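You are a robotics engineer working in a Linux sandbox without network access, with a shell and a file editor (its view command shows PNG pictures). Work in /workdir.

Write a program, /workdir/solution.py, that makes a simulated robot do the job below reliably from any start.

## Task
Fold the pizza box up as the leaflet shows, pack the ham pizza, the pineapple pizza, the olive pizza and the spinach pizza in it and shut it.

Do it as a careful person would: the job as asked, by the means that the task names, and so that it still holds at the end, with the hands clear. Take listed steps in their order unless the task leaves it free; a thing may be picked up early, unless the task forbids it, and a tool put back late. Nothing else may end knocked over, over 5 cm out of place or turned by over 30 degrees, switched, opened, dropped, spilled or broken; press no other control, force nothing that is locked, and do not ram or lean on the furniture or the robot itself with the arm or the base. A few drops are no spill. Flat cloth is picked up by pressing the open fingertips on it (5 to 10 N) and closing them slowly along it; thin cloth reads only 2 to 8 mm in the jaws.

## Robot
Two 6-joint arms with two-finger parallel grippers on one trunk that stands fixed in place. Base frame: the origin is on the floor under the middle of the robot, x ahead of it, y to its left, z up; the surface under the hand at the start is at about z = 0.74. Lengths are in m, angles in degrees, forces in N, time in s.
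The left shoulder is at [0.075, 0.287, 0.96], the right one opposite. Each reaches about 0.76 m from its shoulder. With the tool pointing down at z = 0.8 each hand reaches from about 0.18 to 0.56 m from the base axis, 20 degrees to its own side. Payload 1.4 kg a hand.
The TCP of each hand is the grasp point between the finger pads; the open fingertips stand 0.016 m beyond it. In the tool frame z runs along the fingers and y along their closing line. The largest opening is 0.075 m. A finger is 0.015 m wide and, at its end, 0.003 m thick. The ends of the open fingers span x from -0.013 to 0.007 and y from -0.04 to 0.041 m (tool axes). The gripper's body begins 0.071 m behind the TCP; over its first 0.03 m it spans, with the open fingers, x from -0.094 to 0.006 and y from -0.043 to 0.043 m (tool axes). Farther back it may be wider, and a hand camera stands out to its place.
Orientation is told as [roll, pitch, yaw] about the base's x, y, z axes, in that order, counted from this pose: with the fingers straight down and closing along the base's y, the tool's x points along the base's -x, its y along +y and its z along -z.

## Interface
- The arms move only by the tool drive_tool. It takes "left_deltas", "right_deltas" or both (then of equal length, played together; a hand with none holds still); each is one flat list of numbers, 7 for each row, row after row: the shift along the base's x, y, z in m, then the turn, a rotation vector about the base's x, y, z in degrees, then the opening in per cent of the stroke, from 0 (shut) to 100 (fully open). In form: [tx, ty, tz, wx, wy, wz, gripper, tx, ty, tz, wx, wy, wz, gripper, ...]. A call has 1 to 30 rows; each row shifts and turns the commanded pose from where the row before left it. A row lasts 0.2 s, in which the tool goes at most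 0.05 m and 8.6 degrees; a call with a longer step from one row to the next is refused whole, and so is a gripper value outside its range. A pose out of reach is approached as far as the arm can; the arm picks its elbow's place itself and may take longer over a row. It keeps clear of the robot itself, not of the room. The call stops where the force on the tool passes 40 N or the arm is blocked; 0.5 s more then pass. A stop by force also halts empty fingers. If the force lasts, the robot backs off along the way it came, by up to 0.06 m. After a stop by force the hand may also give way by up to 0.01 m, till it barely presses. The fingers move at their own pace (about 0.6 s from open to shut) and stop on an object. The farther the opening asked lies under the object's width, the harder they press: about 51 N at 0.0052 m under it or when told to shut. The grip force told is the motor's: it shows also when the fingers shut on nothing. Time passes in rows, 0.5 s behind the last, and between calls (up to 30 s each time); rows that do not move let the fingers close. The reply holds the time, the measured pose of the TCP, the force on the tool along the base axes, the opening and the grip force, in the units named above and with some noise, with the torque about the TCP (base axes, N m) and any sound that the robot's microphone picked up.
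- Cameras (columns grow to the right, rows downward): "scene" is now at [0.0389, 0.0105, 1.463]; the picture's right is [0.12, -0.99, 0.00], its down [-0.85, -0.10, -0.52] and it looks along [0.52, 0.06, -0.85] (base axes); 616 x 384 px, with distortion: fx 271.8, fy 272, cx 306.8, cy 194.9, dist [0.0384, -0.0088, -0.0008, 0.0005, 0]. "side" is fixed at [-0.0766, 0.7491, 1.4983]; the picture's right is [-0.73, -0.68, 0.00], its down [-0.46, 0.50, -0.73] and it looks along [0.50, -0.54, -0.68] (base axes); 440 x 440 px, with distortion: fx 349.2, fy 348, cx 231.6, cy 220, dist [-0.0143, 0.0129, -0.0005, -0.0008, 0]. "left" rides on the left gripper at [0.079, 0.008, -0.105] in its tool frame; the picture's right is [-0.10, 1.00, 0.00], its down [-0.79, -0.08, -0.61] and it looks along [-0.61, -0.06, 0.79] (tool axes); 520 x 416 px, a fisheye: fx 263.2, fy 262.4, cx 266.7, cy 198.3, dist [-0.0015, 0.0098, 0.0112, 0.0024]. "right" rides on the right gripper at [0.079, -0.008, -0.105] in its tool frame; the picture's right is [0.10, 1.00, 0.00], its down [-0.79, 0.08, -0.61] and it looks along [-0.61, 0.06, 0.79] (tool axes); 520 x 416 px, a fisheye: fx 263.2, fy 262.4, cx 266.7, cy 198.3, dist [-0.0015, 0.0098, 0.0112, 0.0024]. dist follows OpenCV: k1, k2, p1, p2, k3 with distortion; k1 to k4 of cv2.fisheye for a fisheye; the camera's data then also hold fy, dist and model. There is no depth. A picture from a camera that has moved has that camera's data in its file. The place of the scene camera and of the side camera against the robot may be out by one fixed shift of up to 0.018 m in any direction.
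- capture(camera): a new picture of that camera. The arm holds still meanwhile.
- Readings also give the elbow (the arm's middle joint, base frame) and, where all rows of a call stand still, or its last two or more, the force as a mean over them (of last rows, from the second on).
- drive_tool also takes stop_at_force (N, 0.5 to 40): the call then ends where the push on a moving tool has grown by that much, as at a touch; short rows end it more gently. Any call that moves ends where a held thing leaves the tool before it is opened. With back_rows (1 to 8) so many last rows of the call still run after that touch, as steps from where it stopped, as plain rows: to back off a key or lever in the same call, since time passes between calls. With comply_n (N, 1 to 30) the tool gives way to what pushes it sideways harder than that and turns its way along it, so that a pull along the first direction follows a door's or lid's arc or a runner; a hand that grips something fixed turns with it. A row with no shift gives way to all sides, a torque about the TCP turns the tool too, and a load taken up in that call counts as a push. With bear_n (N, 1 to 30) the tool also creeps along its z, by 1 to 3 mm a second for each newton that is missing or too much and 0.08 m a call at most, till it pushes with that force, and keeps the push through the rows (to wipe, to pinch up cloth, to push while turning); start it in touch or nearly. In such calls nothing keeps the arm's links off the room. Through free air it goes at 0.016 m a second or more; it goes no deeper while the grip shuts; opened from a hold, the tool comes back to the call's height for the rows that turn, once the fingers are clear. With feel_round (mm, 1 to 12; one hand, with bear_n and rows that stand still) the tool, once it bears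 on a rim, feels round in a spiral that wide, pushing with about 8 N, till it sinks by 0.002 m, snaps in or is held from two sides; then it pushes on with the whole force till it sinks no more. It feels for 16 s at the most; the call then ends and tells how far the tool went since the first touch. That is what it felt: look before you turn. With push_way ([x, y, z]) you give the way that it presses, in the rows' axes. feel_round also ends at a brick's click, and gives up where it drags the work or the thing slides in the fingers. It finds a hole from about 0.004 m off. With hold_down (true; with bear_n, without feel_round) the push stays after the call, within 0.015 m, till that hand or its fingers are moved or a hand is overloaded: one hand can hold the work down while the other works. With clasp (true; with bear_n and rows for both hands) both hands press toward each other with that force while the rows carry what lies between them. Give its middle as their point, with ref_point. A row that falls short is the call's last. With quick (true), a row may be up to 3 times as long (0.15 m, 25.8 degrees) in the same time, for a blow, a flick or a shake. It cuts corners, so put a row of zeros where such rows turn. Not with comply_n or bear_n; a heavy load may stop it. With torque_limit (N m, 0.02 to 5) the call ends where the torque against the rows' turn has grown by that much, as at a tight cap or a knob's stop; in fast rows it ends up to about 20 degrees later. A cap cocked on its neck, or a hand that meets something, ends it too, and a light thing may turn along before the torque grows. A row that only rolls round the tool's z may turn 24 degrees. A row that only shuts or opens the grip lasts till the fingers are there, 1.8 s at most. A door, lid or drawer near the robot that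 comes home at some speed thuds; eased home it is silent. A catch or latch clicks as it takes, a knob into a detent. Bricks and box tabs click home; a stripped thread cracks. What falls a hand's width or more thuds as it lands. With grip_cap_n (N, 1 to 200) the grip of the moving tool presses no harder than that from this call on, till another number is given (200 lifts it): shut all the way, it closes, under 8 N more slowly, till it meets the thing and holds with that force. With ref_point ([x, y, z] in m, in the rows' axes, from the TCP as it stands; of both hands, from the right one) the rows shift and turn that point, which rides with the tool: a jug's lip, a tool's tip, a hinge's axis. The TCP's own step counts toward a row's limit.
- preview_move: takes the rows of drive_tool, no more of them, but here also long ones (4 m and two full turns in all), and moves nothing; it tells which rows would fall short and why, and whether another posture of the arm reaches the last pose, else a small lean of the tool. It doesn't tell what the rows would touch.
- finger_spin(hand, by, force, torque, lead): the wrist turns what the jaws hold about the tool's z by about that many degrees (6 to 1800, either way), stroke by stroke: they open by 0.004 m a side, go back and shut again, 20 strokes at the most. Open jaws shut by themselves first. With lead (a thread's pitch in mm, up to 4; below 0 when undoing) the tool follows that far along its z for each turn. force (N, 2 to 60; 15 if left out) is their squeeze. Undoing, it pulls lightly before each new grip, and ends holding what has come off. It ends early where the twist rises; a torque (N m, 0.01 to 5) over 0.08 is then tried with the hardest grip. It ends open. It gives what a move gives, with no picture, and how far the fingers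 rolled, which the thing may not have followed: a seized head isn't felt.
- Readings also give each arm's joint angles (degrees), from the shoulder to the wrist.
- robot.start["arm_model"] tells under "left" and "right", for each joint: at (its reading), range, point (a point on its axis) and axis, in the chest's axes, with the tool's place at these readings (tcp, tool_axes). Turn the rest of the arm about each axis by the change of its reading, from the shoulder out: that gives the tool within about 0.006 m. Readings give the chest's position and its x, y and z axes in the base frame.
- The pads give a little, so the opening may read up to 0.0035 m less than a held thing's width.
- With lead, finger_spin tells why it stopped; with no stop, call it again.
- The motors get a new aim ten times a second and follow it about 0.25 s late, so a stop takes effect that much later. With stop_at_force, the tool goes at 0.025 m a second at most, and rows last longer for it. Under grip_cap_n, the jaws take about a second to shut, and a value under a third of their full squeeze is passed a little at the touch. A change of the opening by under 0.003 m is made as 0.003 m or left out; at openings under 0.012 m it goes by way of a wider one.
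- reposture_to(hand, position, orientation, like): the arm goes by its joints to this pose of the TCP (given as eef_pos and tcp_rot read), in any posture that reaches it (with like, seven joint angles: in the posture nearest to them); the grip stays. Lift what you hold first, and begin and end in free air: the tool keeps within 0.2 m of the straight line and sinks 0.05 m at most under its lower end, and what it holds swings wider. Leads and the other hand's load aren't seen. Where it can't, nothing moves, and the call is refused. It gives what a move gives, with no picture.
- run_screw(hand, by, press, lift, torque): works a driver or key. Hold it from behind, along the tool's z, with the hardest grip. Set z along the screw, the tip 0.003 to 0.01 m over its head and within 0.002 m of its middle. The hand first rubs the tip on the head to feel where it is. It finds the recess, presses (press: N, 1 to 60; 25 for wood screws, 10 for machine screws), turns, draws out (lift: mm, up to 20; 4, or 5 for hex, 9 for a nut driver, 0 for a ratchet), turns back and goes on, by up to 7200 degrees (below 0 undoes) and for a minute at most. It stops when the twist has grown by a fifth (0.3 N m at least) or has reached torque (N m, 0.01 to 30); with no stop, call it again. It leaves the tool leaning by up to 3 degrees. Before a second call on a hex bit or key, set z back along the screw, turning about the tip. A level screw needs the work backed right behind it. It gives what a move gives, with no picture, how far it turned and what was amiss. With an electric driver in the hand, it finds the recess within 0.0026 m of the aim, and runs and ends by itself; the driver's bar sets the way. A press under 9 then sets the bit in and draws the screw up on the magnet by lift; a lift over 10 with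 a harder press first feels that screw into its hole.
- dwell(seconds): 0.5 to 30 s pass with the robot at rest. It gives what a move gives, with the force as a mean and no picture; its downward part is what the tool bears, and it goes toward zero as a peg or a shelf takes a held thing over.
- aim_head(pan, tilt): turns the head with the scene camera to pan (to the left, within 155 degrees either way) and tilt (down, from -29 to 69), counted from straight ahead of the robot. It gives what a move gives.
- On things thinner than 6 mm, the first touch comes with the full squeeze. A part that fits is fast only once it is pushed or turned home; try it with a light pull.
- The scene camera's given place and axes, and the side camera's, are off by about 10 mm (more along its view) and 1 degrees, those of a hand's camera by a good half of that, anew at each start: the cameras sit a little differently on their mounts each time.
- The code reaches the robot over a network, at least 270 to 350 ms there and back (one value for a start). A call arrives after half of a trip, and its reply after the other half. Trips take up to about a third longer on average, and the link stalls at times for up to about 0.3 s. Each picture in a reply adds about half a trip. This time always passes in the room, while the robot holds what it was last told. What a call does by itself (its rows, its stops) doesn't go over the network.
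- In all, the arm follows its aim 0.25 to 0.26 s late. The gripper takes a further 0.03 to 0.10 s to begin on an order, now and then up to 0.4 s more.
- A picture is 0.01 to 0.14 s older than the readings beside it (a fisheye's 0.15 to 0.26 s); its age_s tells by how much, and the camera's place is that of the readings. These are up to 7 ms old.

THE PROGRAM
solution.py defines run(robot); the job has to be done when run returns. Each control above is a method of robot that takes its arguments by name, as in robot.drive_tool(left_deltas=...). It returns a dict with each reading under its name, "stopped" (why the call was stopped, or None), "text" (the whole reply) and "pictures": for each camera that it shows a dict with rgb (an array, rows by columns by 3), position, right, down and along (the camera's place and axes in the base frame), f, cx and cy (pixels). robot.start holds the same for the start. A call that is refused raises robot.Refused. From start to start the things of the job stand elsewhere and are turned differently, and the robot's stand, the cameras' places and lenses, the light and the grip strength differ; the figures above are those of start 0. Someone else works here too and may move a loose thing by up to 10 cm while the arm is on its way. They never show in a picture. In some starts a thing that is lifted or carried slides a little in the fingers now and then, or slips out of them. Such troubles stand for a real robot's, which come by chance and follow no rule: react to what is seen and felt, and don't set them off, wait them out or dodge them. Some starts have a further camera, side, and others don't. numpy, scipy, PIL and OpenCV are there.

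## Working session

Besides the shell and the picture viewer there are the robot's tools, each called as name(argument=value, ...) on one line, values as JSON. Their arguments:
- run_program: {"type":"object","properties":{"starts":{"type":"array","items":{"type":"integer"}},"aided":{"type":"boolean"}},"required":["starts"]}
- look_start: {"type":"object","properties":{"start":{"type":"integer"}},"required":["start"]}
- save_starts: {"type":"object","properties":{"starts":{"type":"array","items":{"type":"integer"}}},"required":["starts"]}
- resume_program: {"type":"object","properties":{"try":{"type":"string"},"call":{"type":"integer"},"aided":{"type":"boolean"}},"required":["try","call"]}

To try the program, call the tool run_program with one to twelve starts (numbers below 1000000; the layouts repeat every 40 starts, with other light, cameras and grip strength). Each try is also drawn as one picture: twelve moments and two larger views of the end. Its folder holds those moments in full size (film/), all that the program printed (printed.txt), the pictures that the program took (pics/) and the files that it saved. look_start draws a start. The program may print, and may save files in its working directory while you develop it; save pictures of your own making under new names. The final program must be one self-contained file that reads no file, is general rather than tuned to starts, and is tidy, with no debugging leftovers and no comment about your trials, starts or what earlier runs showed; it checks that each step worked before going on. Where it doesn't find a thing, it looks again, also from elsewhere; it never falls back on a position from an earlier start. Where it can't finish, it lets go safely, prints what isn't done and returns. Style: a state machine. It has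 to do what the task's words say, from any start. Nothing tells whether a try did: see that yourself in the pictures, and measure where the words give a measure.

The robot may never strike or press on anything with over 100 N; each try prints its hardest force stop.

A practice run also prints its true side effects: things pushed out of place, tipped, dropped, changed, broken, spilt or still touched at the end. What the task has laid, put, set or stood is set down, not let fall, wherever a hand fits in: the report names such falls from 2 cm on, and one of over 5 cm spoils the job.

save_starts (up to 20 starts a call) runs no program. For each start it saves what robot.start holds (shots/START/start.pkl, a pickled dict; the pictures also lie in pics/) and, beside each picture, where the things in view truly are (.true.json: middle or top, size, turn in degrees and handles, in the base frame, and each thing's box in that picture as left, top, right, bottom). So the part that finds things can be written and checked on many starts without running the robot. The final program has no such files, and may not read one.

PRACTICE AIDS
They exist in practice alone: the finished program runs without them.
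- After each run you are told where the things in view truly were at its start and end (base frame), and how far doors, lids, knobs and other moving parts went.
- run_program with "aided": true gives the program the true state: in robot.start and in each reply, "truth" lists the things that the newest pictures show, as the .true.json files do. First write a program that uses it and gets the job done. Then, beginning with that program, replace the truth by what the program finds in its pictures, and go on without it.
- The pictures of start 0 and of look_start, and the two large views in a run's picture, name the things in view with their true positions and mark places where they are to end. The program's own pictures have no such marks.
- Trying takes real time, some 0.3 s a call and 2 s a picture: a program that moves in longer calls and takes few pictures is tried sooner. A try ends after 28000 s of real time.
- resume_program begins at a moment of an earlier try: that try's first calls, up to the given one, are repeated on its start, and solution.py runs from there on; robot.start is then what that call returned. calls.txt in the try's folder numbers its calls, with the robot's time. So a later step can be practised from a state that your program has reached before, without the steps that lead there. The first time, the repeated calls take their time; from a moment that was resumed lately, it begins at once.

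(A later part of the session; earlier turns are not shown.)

```bash
cd /workdir && cat fin/e_motion.py
```

```text
# ---------------------------------------------------------------- poses and the room for them

FULL_GRIP, PIZZA_GRIP = 200, 4.5
MOST_TWIST, MOST_SLUMP = 21.0, 8.0  # an arm whose tool or shoulder stays much farther off its command counts as blocked
TIP, PADS, PALM_EDGE = (-1, 16), (-1, 12), (-90, -71)
IN_ROOM, ON_TABLE = (np.zeros(3), np.eye(3)), table_frame(0, 0, 0)

# Slices through the hand and its camera: z, least and greatest x, half width, share of the opening added to it.
SLICES = [(16, -6, 5, 3, 0.5), (-2, -20, 6, 8, 0.5), (-20, -36, 6, 16, 0.5), (-38, -50, 6, 22, 0.5), (-55, -66, 6, 27, 0.5),
          (-72, -94, 6, 27, 0.5), (-72, -94, 6, 43, 0), (-101, -94, 6, 45, 0), (-135, -76, -12, 30, 0),
          (-175, -76, -12, 30, 0), (-215, -76, -12, 30, 0), (-96, 68, 104, 20, 0), (-125, 60, 104, 20, 0)]
HAND = np.array([(x, side * half, z) for z, *ends, half, _ in SLICES for x in ends for side in (-1, 1)], float)
JAWS = np.array([(0, side * share, 0) for *_, share in SLICES for _ in range(2) for side in (-1, 1)])


@dataclass
class Pose:
    """Where a spot of the hand is to be, how the tool is turned from straight down, and what it does there."""
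    place: np.ndarray
    turn: np.ndarray = field(default_factory=lambda: np.eye(3))
    gap: float = 0.0
    finger: float = 0.0  # the spot lies on the finger at -1 or 1, or between them
    push: np.ndarray = field(default_factory=lambda: np.zeros(3))
    spot: tuple = TIP
    speed: float = 150.0
    grip: float = None  # the opening that the jaws are told, where the gap is what they should meet
    cap: float = FULL_GRIP
    hold: float = 0.0  # seconds

    @property
    def tool(self):
        return self.turn @ DOWN

    @property
    def point(self):
        return vec(self.spot[0], self.finger * self.gap / 2, self.spot[1])

    @property
    def opening(self):
        return self.gap if self.grip is None else self.grip

    def but(self, **changes):
        return replace(self, **changes)

    def moved(self, shift, **changes):
        return self.but(place=self.place + shift, **changes)

    def free(self, shift, **changes):
        """The same pose, shifted, with nothing pressed or held."""
        return self.moved(shift, **{'push': np.zeros(3), 'speed': 150.0, 'grip': None, 'cap': FULL_GRIP, 'hold': 0.0, **changes})

    def within(self, frame):
        origin, axes = frame
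        return self.but(place=origin + axes @ self.place, turn=axes @ self.turn, push=axes @ self.push)


def block(frame, low, high):
    """A solid, as the normals and offsets of its faces."""
    origin, axes = frame
    normals = np.r_[axes.T, -axes.T]
    return normals, np.r_[high, np.negative(low)] + normals @ origin


def disc(foot):
    """A pizza as a solid."""
    normals = np.array([(cos(bearing), sin(bearing), 0) for bearing in range(0, 360, 30)] + [UP])
    return normals, normals @ foot + np.where(normals[:, 2], PIZZA_TOP, PIZZA_RADIUS)


def clearance(points, solids):
    """How far the nearest of some points is from the nearest solid."""
    return np.min([(points @ normals.T - offsets).max(-1).min(-1) for normals, offsets in solids], 0)


STAND = [block(ON_TABLE, (-999, -999, -999), (160, 999, 108)), *(block(ON_TABLE, (-999, y - 75, 0), (150, y + 75, 310)) for y in (-287, 287))]


class Arm:
    """Turns wanted poses into rows, allowing for the joints' offsets, friction and give."""

    def __init__(self, name, start, belief):
        self.name, self.belief, self.side = name, belief, 1 if name == 'left' else -1
        self.chain = Chain(start['arm_model'][name], np.array(start['chest position']))
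        self.limits = self.chain.limits + [(1, 1, 21, 1, 1, 1), (-1,) * 6]
        self.read(start)
        self.sent = self.measured
        self.relax()

    def read(self, reply):
        tool = Rotation.from_euler('xyz', reply[self.name + '_tcp_rot'], degrees=True).as_matrix() @ DOWN
        self.measured = 1000 * np.array(reply[self.name + '_eef_pos']), tool
        self.read_joints = self.chain.inverse(*self.measured, np.array(reply[self.name + '_joint angles'])[JOINTS])[0]
        self.width, self.moment = 1000 * reply[self.name + '_width'], 1000 * np.array(reply[self.name + '_moment'])

    def relax(self):
        """Take the pose that the arm is in as the wanted one."""
        self.wanted, (self.lead, self.trim, self.given) = self.read_joints, np.zeros((3, 6))
        place, tool, _ = self.chain.forward(self.joints, Pose(UP).point)
        self.want, self.last_aim = Pose(place, tool @ DOWN, self.width), (*self.sent, self.width)

    @property
    def offset(self):
        return self.belief.state[OFFSET[self.name]]

    @property
    def joints(self):
        return self.read_joints + self.offset

    def place(self, **changes):
        """Where the wanted pose's spot is."""
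        return self.chain.forward(self.joints, self.want.but(gap=self.width, **changes).point)[0]

    def solve(self, places, tools, points, guess=None):
        """The joint readings for poses, within the joints' ranges, and by how much they miss."""
        joints, miss = self.chain.inverse(places, tools, guess if guess is None else guess + self.offset, points, self.limits + self.offset)
        return joints - self.offset, miss

    def give(self, readings, points, pushes):
        """How much farther the joints have to be sent to exert a force, and what share of the most that is."""
        rates = self.chain.forward(readings + self.offset, points)[2]
        give = turned(np.swapaxes(rates[..., :3, :], -1, -2), pushes) / STIFFNESS
        strain = np.maximum(np.linalg.norm(turned(rates[..., 3:, :], give), axis=-1) / MOST_TWIST, np.abs(give[..., 1]) / MOST_SLUMP)
        return give / np.maximum(strain, 1)[..., None], strain

    def room(self, readings, gaps, solids, give=0):
        """The least of the hand's distances from the solids and the stand, and of the joints' from their stops."""
        hand = HAND + np.asarray(gaps)[..., None, None] * JAWS
        (place, tool, _), (aim, aim_tool, _) = self.chain.forward(readings + self.offset), self.chain.forward(readings + give)
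        stops = np.min([bound for joints in (readings, readings + give) for bound in (joints - self.limits[0], self.limits[1] - joints)], (0, -1))
        return np.min([clearance(place[..., None, :] + hand @ np.swapaxes(tool, -1, -2), solids),
                       clearance(aim[..., None, :] + hand @ np.swapaxes(aim_tool, -1, -2), STAND),
                       3 * stops, 140 - np.linalg.norm(aim - self.chain.forward(readings)[0], axis=-1)], 0)

    def room_for(self, poses, frames, solids):
        """The room that the tightest of some poses leaves, in each of many frames."""
        origins, axes = (part[:, None] for part in frames)
        places, tools, points, pushes, gaps = (np.array([getattr(pose, name) for pose in poses]) for name in ('place', 'tool', 'point', 'push', 'gap'))
        readings, miss = self.solve(origins + turned(axes, places), axes @ tools, points)
        give, strain = self.give(readings, points, turned(axes, pushes))
        return (np.minimum(self.room(readings, gaps, solids, give), 44 - 32 * strain) - miss).min(1)

    def aim(self, readings, gap, give=0):
        """Each joint is led by its friction the way that it moves or, at rest, the way that it presses."""
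        readings = readings + self.trim
        self.lead = np.clip(self.lead + (readings - self.wanted) / 0.15 + give - self.given, -1, 1)
        self.wanted, self.given = readings, give
        self.last_aim = *self.chain.forward(np.clip(readings + SAG + FRICTION * self.lead + give, *self.limits))[:2], gap
        return self.last_aim

    def toward(self, goal):
        """Aims, one for each row, that take the wanted pose straight to a goal; a grip comes first, in a row that waits for it."""
        old, self.want = self.want, goal
        aims = [] if goal.grip in (None, old.grip) else [(*self.last_aim[:2], goal.grip)]
        if old.cap < FULL_GRIP <= goal.cap:
            old = old.but(gap=self.width)
        twist = turn_of(goal.turn @ old.turn.T)
        count = 1 + int(max(np.linalg.norm(goal.place - old.place) / (0.2 * goal.speed), np.linalg.norm(twist) / (4 if goal.push.any() else 7),
                            np.linalg.norm(goal.push - old.push) / 5, abs(goal.gap - old.gap) / 20))
        for share in np.arange(1, count + 1) / count:
            place, point, push, gap = ((1 - share) * getattr(old, name) + share * getattr(goal, name) for name in ('place', 'point', 'push', 'gap'))
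            readings = self.solve(place, rotation(share * twist) @ old.tool, point, self.wanted)[0]
            aims.append(self.aim(readings, goal.but(gap=gap).opening, self.give(readings, point, push)[0]))
        return aims + aims[-1:] * round(goal.hold / 0.2)

    def route(self, goal, solids):
        """Aims that take the hand over or round the solids to a goal, by the joints."""
        home, best = vec(300, 170 * self.side), None
        heights, pulls = np.array([(height, pull) for height in (0, 110, 150, 200, 250) for pull in (0, 0.6)]).T
        stations = [np.tile(self.wanted, (len(heights), 1))]
        for pose, share in ((self.want, 0), (self.want, 1), (goal, 1), (goal, 0)):
            places = np.c_[pose.place[:2] + share * pulls[:, None] * (home - pose.place[:2]), np.maximum(pose.place[2], TABLE + heights)]
            stations.append(self.solve(places, np.tile(pose.tool, (len(places), 1, 1)), pose.point)[0])
        stations.append(np.tile(self.solve(goal.place, goal.tool, goal.point)[0], (len(heights), 1)))
        for way in np.swapaxes(stations, 0, 1):
            places, _, _ = self.chain.forward(way)
            times = np.maximum(np.linalg.norm(np.diff(places, axis=0), axis=1) / (0.28 * goal.speed), np.abs(np.diff(way, axis=0)).max(1) / 7)
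            path = np.concatenate([np.linspace(a, b, int(time + 1.9))[1:] for a, b, time in zip(way, way[1:], times)] + [way[-1:]])
            cost = len(path) + np.sum(np.maximum(30 - self.room(path, np.full(len(path), goal.gap), solids), 0) ** 2) / 40
            if best is None or cost < best[0]:
                best = cost, path
        self.want, self.trim = goal, np.zeros(6)
        aims = [self.aim(readings, goal.opening) for readings in best[1]]
        return aims + aims[-1:] * round(goal.hold / 0.2)

    def correct(self, limit=1.5):
        """Send the joints on by what they lag behind, up to some degrees in all."""
        wanted = self.solve(self.want.place, self.want.tool, self.want.point, self.wanted)[0]
        self.trim = np.clip(self.trim + wanted - self.read_joints, -limit, limit)

    def realign(self):
        """In free air the arm follows its commands, so a wide gap means that count of them has been lost."""
        expected = self.chain.forward(self.read_joints + SAG + FRICTION * self.lead)[:2]
        if np.linalg.norm(expected[0] - self.sent[0]) > 14:
            self.sent = expected

    def rows(self, aims):
        """Rows for drive_tool, and the aim that each of them serves."""
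        rows, owners = [], []
        for k, (place, tool, gap) in enumerate(aims):
            shift, twist = place - self.sent[0], turn_of(tool @ self.sent[1].T)
            count = 1 + int(max(np.linalg.norm(shift) / 49, np.linalg.norm(twist) / 8.5))
            rows += [[*shift / count / 1000, *twist / count, np.clip(100 * gap / OPEN, 0, 100)]] * count
            owners += [k] * count
            self.sent = place, tool
        return np.array(rows), owners
```

```bash
cd /workdir && cat fin/f_moves.py
```

```text
# ---------------------------------------------------------------- the moves, in the box frame

LEFT, RIGHT, FRONT, BACK = 1, -1, -1, 1
WALL, FLAT, STEEP = 48.0, 9.0, 20.0
SIDE_NAMES, END_NAMES = {LEFT: 'left', RIGHT: 'right'}, {FRONT: 'front', BACK: 'back'}
ACROSS = yaw(-90)


def press(place, turn, force):
    """Shut fingers come along their axis and hold the floor down."""
    down = Pose(vec(*place, CARD), turn, speed=40)
    return [down.free(90 * turn[:, 2]), down.free(10 * turn[:, 2], hold=0.2), down, down.but(push=-force * UP, hold=0.2)]


LIFT_PINCH, STROKE_PINCH = 8.5, 7.0


@dataclass
class Flap:
    """A panel that one hand folds: one finger holds the card down inside the crease, the other rolls the panel over."""
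    panel: str
    hinge: np.ndarray
    out: np.ndarray
    width: float
    turn: np.ndarray
    goal: float
    slack: float = 4.0  # by so much the goal is lowered each time that the panel has been bent far over
    deepest: float = 31.0
    roll: float = 48.0
    force: float = 21.0

    def pose(self, inset, roll, gap, load=1.0, z=CARD, share=0.0, **more):
        turn, inner = lean(self.out, roll) @ self.turn, -np.sign(self.turn[:, 1] @ self.out)
        place = self.hinge - inset * self.out + z * UP - inner * share * gap * turn[:, 1]
        return Pose(place, turn, gap, inner * (1 - 2 * share), -load * self.force * (UP + 0.15 * self.out), **more)

    def views(self):
        """From one side alone, the panel's edge looks the same at two angles."""
        return [Pose(self.hinge + offset * self.out + 95 * UP, self.turn, OPEN) for offset in (-62, 18)]

    def inset(self, angle):
        return min(23, 65 - self.width) if angle < FLAT else min(self.deepest, 69 - self.width * cos(angle))

    def approach(self, angle):
        inset = self.inset(angle) - 5
        above = self.pose(inset, 2, OPEN, 0, 22 + self.width * sin(angle), hold=0.2)
        return [above.free(40 * UP), above, self.pose(inset, 2, OPEN, 0, 8, speed=80)]

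    def levelled(self, roll):
        return self.pose(self.inset(0), roll, min(self.inset(0) + self.width + 9, OPEN), share=0.3, hold=0.2)

    def pinch(self, roll):
        """The edge of the flat panel is pinched against the grip of the pressing finger."""
        return self.pose(self.inset(0), roll, self.inset(0) + self.width, share=0.3, grip=self.width + 2, cap=0.62 * self.force)

    def lift(self, inset, gap):
        """As the hand leans, its push adds to the pinch; a hard one would make the inner finger slip."""
        return [self.pose(inset, -32, gap - 3, 0.95, grip=self.width + 2, cap=LIFT_PINCH)]

    def landing(self, angle):
        inset, roll = self.inset(angle), np.interp(angle, (10, 25), (-1, -2.5))
        return [self.pose(inset, roll, OPEN, 0, 0, speed=60), self.pose(inset, roll, OPEN, 0.95, hold=0.2)]

    def span(self, angle):
        return self.inset(angle) + self.width * cos(angle)

    def stroke(self, angle):
        """The outer finger takes the slanting panel along."""
        inset, pinch = self.inset(angle), {'grip': 0, 'cap': STROKE_PINCH}
        return [*self.landing(angle), self.pose(inset, -5, self.span(angle), 0.95, **pinch), self.pose(inset, -43, 46, 0.9, hold=0.8, **pinch)]

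    def is_over(self, angle, gap):
        """Whether the jaws have closed over the panel, instead of sticking on its edge."""
        return angle > STEEP and gap < 0.73 * self.inset(angle) + 0.45 * self.width

    def overbend(self, angle):
        """The panel goes far over, and is held there for the card to yield."""
        return [self.pose(self.inset(angle), -self.roll, 20, 0.8, grip=0, cap=0.9 * self.force, hold=11)]

    def leave(self, inset, roll, gap):
        """The push ends where the inner finger has come to stand, or it would drag the box."""
        return [self.pose(inset, 0.8 * roll, max(gap + 6, 48), 0.5), self.pose(inset, 0.45 * roll, 70, 0), self.pose(inset + 3, -3, OPEN, 0, 14),
                self.pose(max(inset, 20), 0, OPEN, 0, 90)]

    def needs(self):
        return {'left': [*self.views(), self.levelled(3), self.stroke(20)[-1], self.overbend(60)[0]]}


class Hook(Flap):
    """The front wall, with the inner wall standing on it, may not go past the upright."""

    def stroke(self, angle):
        inset = self.inset(angle)
        pinch = {'grip': 0.7 * inset + 47, 'cap': 0.5 * self.force}
        return [*self.landing(angle), self.pose(inset, -5, 68, 0.95, **pinch), self.pose(inset, -45, pinch['grip'], 0.9, hold=3, **pinch)]

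    def is_over(self, angle, gap):
        return False

    def needs(self):
        return {'left': [*self.views(), self.levelled(3), self.stroke(20)[-1]]}


def side_walls(side):
    return [Flap(f'{SIDE_NAMES[side]} side', vec(u, 94 * side, 0), vec(0, side, 0), WALL, pitch(slant), 82, roll=51)
            for u, slant in ((-10, 0), (-10, -12), (20, 0), (-30, -20))]


def wings(side):
    return [Flap(f'{SIDE_NAMES[side]} wing', vec(u, 90.5 * side, 0), vec(0, side, 0), 39.5, pitch(slant), 85, deepest=38)
            for u, slant in ((235, 0), (250, -12), (225, 0), (260, -20))]


def inner_walls():
    return [Flap('inner wall', vec(-144.5, 18, 0), vec(-1, 0, 0), 46.5, ACROSS @ pitch(slant), 82, 14, deepest=28) for slant in (0, -12)]


def hooks():
    return [Hook('front wall', vec(-89, 12, 0), vec(-1, 0, 0), 57, ACROSS @ pitch(-20), 32)]


def lid_flaps():
    return [Flap('flap', vec(305, 0, 0), vec(1, 0, 0), 40.5, ACROSS @ pitch(slant), 72, roll=43, force=20) for slant in (-15, 0, -25)]


@dataclass
class Ear:
    """An ear is swept in by the shut fingers, then pinched toward its side wall, while the other hand holds the floor."""
    side: int
    end: int

    def __post_init__(self):
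        self.hand, self.helper = HANDS[::self.side]
        self.panel = f'{self.hand} {END_NAMES[self.end]} ear'
        self.goal = 82 if self.end == FRONT else 88

    def ways(self, angle):
        """Along the ear, and the way that it turns."""
        return vec(self.end * cos(angle), -self.side * sin(angle), 0), vec(-self.end * sin(angle), -self.side * cos(angle), 0)

    def holder(self):
        return press((18 * (self.end == BACK), -35 * self.side), lean((0, -self.side), 25), 14)

    def views(self):
        places, tilt = {(LEFT, BACK): (((140, 30), (95, 80)), 12), (RIGHT, BACK): (((75, 55), (35, 100)), 20)}.get((self.side, self.end), (((-50, 30), (-95, 80)), 12))
        return [Pose(vec(u, v * self.side, 105), lean((0, self.side), tilt), OPEN) for u, v in places]

    def swept(self, angle, load=1.0, **more):
        tilt, slant, twist = (25, -5, 0) if self.end == BACK else (10, -22, 97) if self.side == LEFT else (25, -5, 160)
        along, ahead = self.ways(angle)
        place = vec(86 * self.end, 94 * self.side, np.interp(angle, (35, 80), (10, 16))) + 38 * along - 6 * ahead
        push = load * np.interp(angle, (-10, 20, 150), (0, 1, 3.5)) * ahead
        return Pose(place, lean((0, self.side), tilt) @ pitch(slant) @ yaw(twist), push=push, speed=80, **more)

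    def sweep(self):
        moves = [*map(self.swept, (-35, 0, 25, 50, 65, 80)), self.swept(95, hold=1.6), self.swept(75, 0.5), self.swept(55, 0), self.swept(30, 0)]
        return [moves[0].free(70 * UP), *moves, moves[-1].free(60 * UP)]

    def pinched(self, angle, load=1.0, **more):
        """The inner finger's nearest corner lies on the ear, and the outer finger backs the side wall."""
        tilt, slant = {(LEFT, BACK): (3, -10), (LEFT, FRONT): (3, 0), (RIGHT, BACK): (12, -25), (RIGHT, FRONT): (12, -10)}[self.side, self.end]
        turn, z = lean((0, self.side), tilt) @ pitch(slant), np.interp(angle, (50, 100), (30, 34))
        corners = []
        for x, flare in ((5, 0), (-5, -0.84)):
            for face in (0, -self.side):
                corner, edge = turn @ DOWN @ vec(x, 3 * face, 0), turn @ DOWN @ vec(flare, 0.305 * face, -1)
                corners += [corner, corner + edge * (WALL - z - corner[2]) / edge[2]]
        along, ahead = self.ways(angle)
        depths = np.array(corners) @ ahead
        contact = np.average(corners, 0, np.exp(depths / 1.5))
        place = vec(86 * self.end, np.interp(angle, (90, 140), (95, 98.5)) * self.side, z) + (41 - contact @ along) * along - (CARD / 2 + depths.max()) * ahead
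        gap = (95.5 + np.interp(angle, (115, 140), (13, 5)) - self.side * place[1]) / cos(tilt)
        push = vec(-self.end * load * np.interp(angle, (60, 100, 150), (0, 2.5, 1.5)), 0, 0)
        return Pose(place, turn, gap, -self.side, push, speed=60, **more)

    def pinch(self, extra=0):
        deepest = self.pinched((143 if self.end == FRONT else 157) + extra, hold=10)
        clear = deepest.free(vec(0, self.side * (deepest.gap + 4 - OPEN), 0), gap=OPEN, speed=60, hold=0.2)
        return [self.pinched(28).free(45 * UP), *map(self.pinched, (28, 60, 85, 110, 130)), deepest, clear, clear.free(55 * UP)]

    def needs(self):
        return {self.hand: [*self.views(), *map(self.swept, (-35, 50, 95)), *self.pinch()[1::5]], self.helper: self.holder()[::3]}


class FrontWall:
    """The creased front wall is raised against the ears, and the inner wall is rolled over them."""
    ASIDE, RIDGE = 48, -85.5

    @staticmethod
    def turn(tilt, slant=-15):
        return lean((-1, 0), tilt) @ ACROSS @ pitch(slant)

    def holder(self):
        return press((-5, -28), lean((0, -1), 30), 23)

    def raised(self, angle, rest):
        """The near finger bears the wall: at first its top corner, then its face."""
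        tilt, overlap = np.interp(angle, (25, 60), (40, 45)), np.interp(angle, (25, 84), (22, 27))
        corner = vec(-88 - 56 * cos(angle) - 1.5 * sin(angle), self.ASIDE, 1.5 + 55 * sin(angle))
        along = vec(sin(tilt), 0, -cos(tilt)) if tilt < 90 - angle else vec(cos(angle), 0, -sin(angle))
        push = np.interp(angle, (rest, 84), (0, 6)) * vec(sin(angle), 0, 0.3 * cos(angle))
        return Pose(corner + overlap * along, self.turn(tilt), OPEN, -1, push, speed=60, hold=0.2)

    def entry(self, rest):
        beside = self.raised(rest, rest).moved(vec(-16, 0, 0))
        return [beside.free(vec(-16, 0, 42)), beside]

    def roll(self):
        """The near finger keeps the front wall up, and the far one presses the inner wall over and down."""
        steps = [(29, 45, 75, 6, 0), (29, 45, 50, 5, 1), (29, 40, 43, 4, 3), (28, 33, 37, 3, 5), (27, 24, 30, 3, 6), (25, 16, 25, 3, 7), (22, 8, 20, 2, 8), (18, 0, 16, 1, 9)]
        return [Pose(vec(-92, self.ASIDE, z), self.turn(tilt), gap, -1, vec(ahead, 0, -down), speed=60, cap=30, hold=0.4) for z, tilt, gap, ahead, down in steps]

    def straddle(self, gap, force, slant=-15, **more):
        """The fingertips stand on either side of the double wall."""
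        return Pose(vec(self.RIDGE, self.ASIDE, CARD), self.turn(0, slant), gap, push=-force * UP, speed=50, **more)

    def lock(self):
        """The palm's edge presses the ridge down, till the tabs stand on the floor."""
        palm = Pose(vec(self.RIDGE, -65, 54), self.turn(0, 23), 12, push=-20 * UP, spot=PALM_EDGE, speed=50)
        return [self.straddle(14, 10), self.straddle(14, 10, 15), palm, palm.but(push=-31 * UP, hold=0.6)]

    def knead(self, cap):
        """The jaws work the tabs to and fro over their slots."""
        palm = self.lock()[-1]
        return [palm.but(grip=0, cap=cap), palm]

    def needs(self):
        return {'left': [*self.entry(30), self.roll()[0], self.straddle(20, 20), self.lock()[-1]], 'right': self.holder()[::3]}


def on_lid(wall, lid, along, off, v=0.0):
    """A point along the lid and off its inner face, and the way that the lid turns."""
    ahead = vec(-sin(wall + lid), 0, cos(wall + lid))
    return vec(89 + WALL * cos(wall) + along * cos(wall + lid), v, CARD / 2 + WALL * sin(wall) + along * sin(wall + lid)) + off * ahead, ahead


class BackWall:
    """The back wall is raised with the lid, which is held by its left wing."""

    def holder(self):
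        return press((-40, -45), lean((-1, 0), 8) @ yaw(90) @ pitch(-27), 13)

    def view(self):
        return Pose(vec(200, 40, 200), pitch(-20), OPEN)

    def held(self, angle, load=0.0, off=18, **more):
        place, ahead = on_lid(min(angle, 90), max(angle - 90, 0), 108, off, 90.5)
        return Pose(place, pitch(np.interp(angle, (0, 100), (-12, -72))), CARD, push=load * ahead, speed=100, grip=0, cap=12, **more)

    def bend(self):
        return [self.held(0, off=85).free(0, gap=40), self.held(0).free(0, gap=40, hold=0.2), self.held(0, hold=0.8),
                *(self.held(angle, 1.2) for angle in (15, 30, 45, 60, 75, 90)), self.held(100, 1.2, hold=10),
                self.held(85), self.held(70), self.held(55, hold=0.2), self.held(55).free(0, gap=30), self.held(55, off=80).free(0, gap=30)]

    def needs(self):
        return {'left': [self.held(angle) for angle in (0, 30, 60, 100)], 'right': self.holder()[::3]}


@dataclass
class Lid:
    """The far finger hooks the lid's end and draws it over; then the near finger tucks the flap in."""
    slant: float
    wall: float
    lid: float

    def hooked(self, wall, load=1.0):
        corner, ahead = on_lid(wall, self.lid, 168, -2)
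        return Pose(corner - 18 * UP, FrontWall.turn(0, self.slant), OPEN, 1, load * ahead, speed=100)

    def pressed(self, angle, tilt=0, gap=OPEN, force=1.5, hold=0.0):
        place, ahead = on_lid(90, angle - 90, np.interp(angle, (90, 130), (148, 120)), -3)
        return Pose(place, FrontWall.turn(tilt, self.slant), gap, 1, force * ahead, speed=80, hold=hold)

    def view(self):
        return self.hooked(self.wall).free(vec(0, 0, 75))

    def draw(self):
        hook = self.hooked(self.wall)
        moves = [hook.free(vec(20, 0, 45)), hook.free(vec(20, 0, 0)), hook, *(self.hooked(wall) for wall in (60, 75) if wall > self.wall + 5)]
        return moves + [self.pressed(angle) for angle in (100, 115) if angle > max(self.wall, 75) + self.lid + 10] + [self.pressed(130, hold=0.2)]

    def tuck(self):
        return [self.pressed(140, 5), self.pressed(150, 10, hold=0.2), self.pressed(158, 19, 64), self.pressed(160, 19, 56, hold=0.4),
                self.pressed(168, 23, 54, hold=0.4), self.pressed(172, 18, 54, hold=0.4), self.pressed(173, 14, 62), self.pressed(175, 5, hold=0.4),
                self.pressed(180, force=4, hold=0.4), self.pressed(180, force=8, hold=8)]

    def needs(self):
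        return {'left': self.draw()[1:] + self.tuck()[3:6]}


@dataclass
class Slot:
    """A pizza's place in the box, and how the hand is turned to set it down there."""
    u: float
    v: float
    twist: float
    slant: float

    def pose(self):
        return holding_pizza(vec(self.u, self.v, CARD), self.twist, self.slant)

    def view(self):
        return self.pose().free(100 * UP, gap=OPEN)

    def needs(self):
        return {'right': [self.pose().but(gap=62), self.view()]}


def holding_pizza(foot, twist, slant):
    return Pose(foot + 7 * UP, yaw(twist) @ pitch(slant), 2 * PIZZA_RADIUS - 8, spot=PADS, grip=0, cap=PIZZA_GRIP)


def handles(belief):
    """Ways to take the box: by its left side wall or, while the lid lies flat, by its left wing."""
    grips = [(vec(u, 94, 28), slant) for u, slant in ((35, -5), (35, -20), (0, -20), (-35, -22), (45, 10))]
    if belief['left wing'] > 70 and belief['back wall'] < 10:
        grips += [(vec(u, 90.5, 22), slant) for u, slant in ((200, -5), (200, -22), (250, 0))]
    return [Pose(place, pitch(slant), CARD, grip=0, cap=25, speed=90) for place, slant in grips]
```

```bash
cd /workdir && cat fin/g_worker.py
```

```text
# ---------------------------------------------------------------- acting, looking and planning

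ENOUGH, PLENTY, BRINK = 8.0, 20.0, 178.0
PLACINGS = np.array(list(product(range(200, 461, 20), range(0, 321, 20), range(-30, 41, 10))), float)
CAMERA_VIEWS = {
    'left': [((40, 30, 150), ACROSS @ pitch(8)), ((20, 0, 115), yaw(-45)), ((0, 0, 115), lean((0, -1), 30)), ((90, 0, 120), pitch(-10)),
             ((0, -20, 120), yaw(75) @ pitch(-5)), ((0, 0, 115), lean((0, 1), 30)), ((90, 0, 115), pitch(-25) @ ACROSS),
             ((-20, 0, 120), ACROSS @ pitch(-12)), ((0, -50, 130), pitch(-10))],
    'right': [((0, -70, 150), yaw(90) @ pitch(-5)), ((0, -50, 115), yaw(55) @ pitch(-15)), ((10, -50, 115), lean((0, -1), 25) @ pitch(-5)),
              ((-30, -60, 120), lean((0, -1), 25) @ yaw(125)), ((40, -80, 130), yaw(35) @ pitch(-24)), ((30, -30, 120), yaw(80) @ pitch(-25))]}


class Setback(Exception):
    """A step has failed; the hands are to be freed before it is tried again."""


def table_frames(placings):
    return np.c_[placings[:, :2], np.full(len(placings), TABLE)], Rotation.from_rotvec(np.outer(placings[:, 2], UP), degrees=True).as_matrix()


class Worker:
    """The robot with what it knows of the table."""

    def __init__(self, robot):
        self.robot, self.belief = robot, Belief()
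        self.arms = {name: Arm(name, robot.start, self.belief) for name in HANDS}
        self.left, self.right = self.arms.values()
        self.things, self.clicks = {}, 0

    def other(self, arm):
        return self.right if arm is self.left else self.left

    def send(self, arm, rows, cap):
        """One call of drive_tool; gives what stopped it, and how far it fell short."""
        reply = self.robot.drive_tool(**{arm.name + '_deltas': rows.ravel().tolist()}, grip_cap_n=float(cap))
        for each in self.arms.values():
            each.read(reply)
        self.clicks += sum(line.count('click') for line in reply['text'].splitlines() if line.startswith('heard'))
        return reply['stopped'], [1000 * float(short) for short in re.findall(r'short by ([\d.]+) m', reply['text'])]

    def drive(self, arm, aims, cap):
        """A stop slackens both arms, falling short only one; the move goes on if no harm was done."""
        rows, owners = arm.rows(aims)
        for first in range(0, len(rows), 30):
            stop, short = self.send(arm, rows[first:first + 30], cap)
            for each in self.arms.values() if stop else [arm] * bool(short):
                each.sent = each.measured
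            if stop and ('held thing' not in stop or cap == PIZZA_GRIP):
                raise Setback(stop)
            if max(short, default=0) > 8:
                raise Setback(f'the {arm.name} hand falls short')
            if stop:
                helper = self.other(arm)
                if helper.want.push.any():
                    self.drive(helper, [helper.last_aim], helper.want.cap)
                row = min(first + int(re.search(r'row (\d+)', stop)[1]), len(rows))
                return self.drive(arm, aims[owners[row - 1]:], cap)
            if short and len(rows) > first + 30:
                return self.drive(arm, aims[owners[first + 30]:], cap)

    def do(self, arm, poses, frame=None):
        """Go straight from pose to pose."""
        frame = frame or self.belief.frame()
        for cap, group in groupby(poses, lambda pose: pose.cap):
            self.drive(arm, [aim for pose in group for aim in arm.toward(pose.within(frame))], cap)

    def travel(self, arm, pose, frame=None):
        """Go through the air to a pose."""
        helper = self.other(arm)
        body = block(helper.chain.forward(helper.joints)[:2], (-94, -45, -215), (104, 45, -60))
        solids = [*self.things.values(), body, block(ON_TABLE, (-999, -999, -999), (999, 999, 0)), *self.box_solids() * bool(self.things)]
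        self.drive(arm, arm.route(pose.within(frame or self.belief.frame()), solids), pose.cap)

    def perform(self, arm, poses, frame=None):
        """Travel to the first pose, take out the arm's lag at the second, and go on through the others."""
        self.travel(arm, poses[0], frame)
        self.do(arm, [poses[1].but(hold=max(poses[1].hold, 0.4))], frame)
        arm.correct()
        self.do(arm, poses[2:], frame)

    def let_go(self, arm):
        """Stop pushing and draw the hand back along its fingers."""
        self.do(arm, [arm.want.free(0), arm.want.free(95 * arm.want.turn[:, 2])], IN_ROOM)

    def park(self, arm):
        rest = Pose(vec(240, 460 * arm.side, 240), gap=OPEN)
        if np.linalg.norm(arm.place() - rest.within(ON_TABLE).place) > 50:
            self.travel(arm, rest.but(hold=0.2), ON_TABLE)
            arm.realign()

    def picture(self, arm=None, view=None, frame=None):
        """A picture from a hand at rest or from the head, with its camera put where it is believed to be."""
        name = arm.name if arm else 'scene'
        if view:
            self.travel(arm, view.but(hold=0.2), frame)
        if arm:
            self.drive(arm, [arm.last_aim], arm.want.cap)
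        picture = Picture(name, self.robot.capture(camera=name)['pictures'][name], arm)
        self.belief.place(picture)
        if arm:
            picture.shade_fingers(picture.project(picture.tips))
        return picture

    def study(self, pictures, panel=None, angles=(), moved=4):
        """Fit the box to pictures, trying each of the angles for one panel; tells whether they bear a fit out."""
        self.belief.loosen(FOLDS, np.where(np.abs(self.belief.state[FOLDS]) > 8, 1.5, 0.3))
        for doubt in (moved, 22):
            self.belief.loosen(BOX, (doubt, doubt, doubt / 3))
            fit = self.belief.interpret(pictures, panel, angles)
            if min(fit.share(), fit.share(panel or 'floor')) > 0.7:
                self.belief.state, self.belief.spread = fit.state, fit.spread
                return fit
        return None

    def look(self, arm, views, panel=None, angles=ANY_ANGLE, moved=4):
        """Find the box anew and measure a panel's angle, from other places if the first don't show it."""
        for shift, angles in ((0, angles), (vec(20, -15 * arm.side, 35), ANY_ANGLE)):
            pictures = [self.picture(arm, view.moved(shift)) for view in views]
            if self.study(pictures, panel, angles, moved):
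                for picture in pictures:
                    self.belief.place(picture)
                return pictures
        raise Setback(f'the {panel or "box"} is not where it should be')

    def calibrate(self, arm):
        """Learn the arm's offsets and its camera's mount from views of the box."""
        views = [Pose(vec(*place), turn, OPEN) for place, turn in CAMERA_VIEWS[arm.name]]
        rooms = [min(self.room({arm.name: [view]})[0], 25) for view in views]
        pictures = [self.picture(arm, views[k]) for k in sorted(np.argsort(np.negative(rooms), kind='stable')[:len(views) * 2 // 3])]
        self.belief.sight_fingertips(pictures)
        if sum(self.study([picture], moved=0) is None for picture in pictures) > 1:
            raise Setback(f'the {arm.name} camera does not show the box')

    def box_solids(self, panels=NAMES):
        turns, shifts, _, _ = BLANK.pose(np.zeros(3), np.eye(3), self.belief.state[FOLDS])
        shapes = [BLANK.outlines[k] @ turns[k].T + shifts[k] for k in map(NAMES.index, panels)]
        return [block(self.belief.frame(), corners.min(0) - 99 * UP, corners.max(0)) for corners in shapes]

    def room(self, needs, placings=None, solids=()):
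        """The room that the arms have for their poses, with the box where it is or at other placings."""
        frames = table_frames(self.belief.state[None, BOX] if placings is None else placings)
        rooms = [self.arms[hand].room_for(poses, frames, [*self.things.values(), *solids]) for hand, poses in needs.items()]
        return np.min([*rooms, frames[0][:, 0] - BRINK], 0)

    def box_room(self, placings):
        turns, shifts, _, _ = BLANK.pose(np.zeros(3), np.eye(3), self.belief.state[FOLDS])
        points = turned(turns[BLANK.panel], BLANK.points[:, 3]) + shifts[BLANK.panel]
        origins, axes = table_frames(placings)
        return clearance(origins[:, None] + points @ np.swapaxes(axes, 1, 2), self.things.values())

    def best_placing(self, ways, later):
        """Where to take the box for the most room now and at the next steps: the room, the placing and the grip for it."""
        here = self.belief.state[BOX]
        free = np.min([self.box_room(here + share * (PLACINGS - here)) + slack for share, slack in ((0.25, 14), (0.5, 10), (0.75, 5), (1, 0))], 0)
        chosen = free >= min(np.percentile(free, 98), 0)
        placings, free = PLACINGS[chosen], free[chosen]
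        grips, lid = handles(self.belief), self.box_solids(('lid', 'left wing', 'flap')) * bool(self.belief['back wall'] > 10)
        holds = [np.minimum(self.room({'left': [grip]}, placings), self.room({'left': [grip]}, solids=lid)) + 6 for grip in grips]
        now, *then = (np.max([self.room(way.needs(), placings) for way in step], 0) for step in (ways, *later))
        room = np.min([now, free + 6, np.max(holds, 0)], 0)
        scores = np.minimum(room, PLENTY) + 2 * np.minimum(room - ENOUGH, 0) - np.abs(placings - here) @ (0.01, 0.01, 0.06)
        k = np.argmax(scores + sum(0.6 * np.clip(each, 0, 14) for each in then))
        return room[k], placings[k], grips[np.argmax(np.minimum(holds, PLENTY)[:, k])]

    def arrange(self, ways, later=()):
        """The way to do a step that leaves the arms room; the box is moved first where none does."""
        room = max(self.room(way.needs())[0] for way in ways)
        if room < ENOUGH and self.belief['left side'] > 60:
            better, placing, grip = self.best_placing(ways, later)
            if better > room + 4:
                self.carry(placing, grip)
        return max(ways, key=lambda way: min(self.room(way.needs())[0], PLENTY))

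    def carry(self, placing, grip):
        """Slide the box to another place."""
        view = grip.free(vec(0, -30, 85), gap=OPEN)
        self.park(self.right)
        self.look(self.left, [view])
        self.perform(self.left, [grip.free(55 * UP, gap=40), grip.free(0, gap=40), grip])
        self.do(self.left, [grip.but(hold=0.4), grip.free(0, gap=26), grip.free(65 * UP, gap=26)], table_frame(*placing))
        self.belief.reset(BOX, placing, 0)
        self.look(self.left, [view], moved=10)
```

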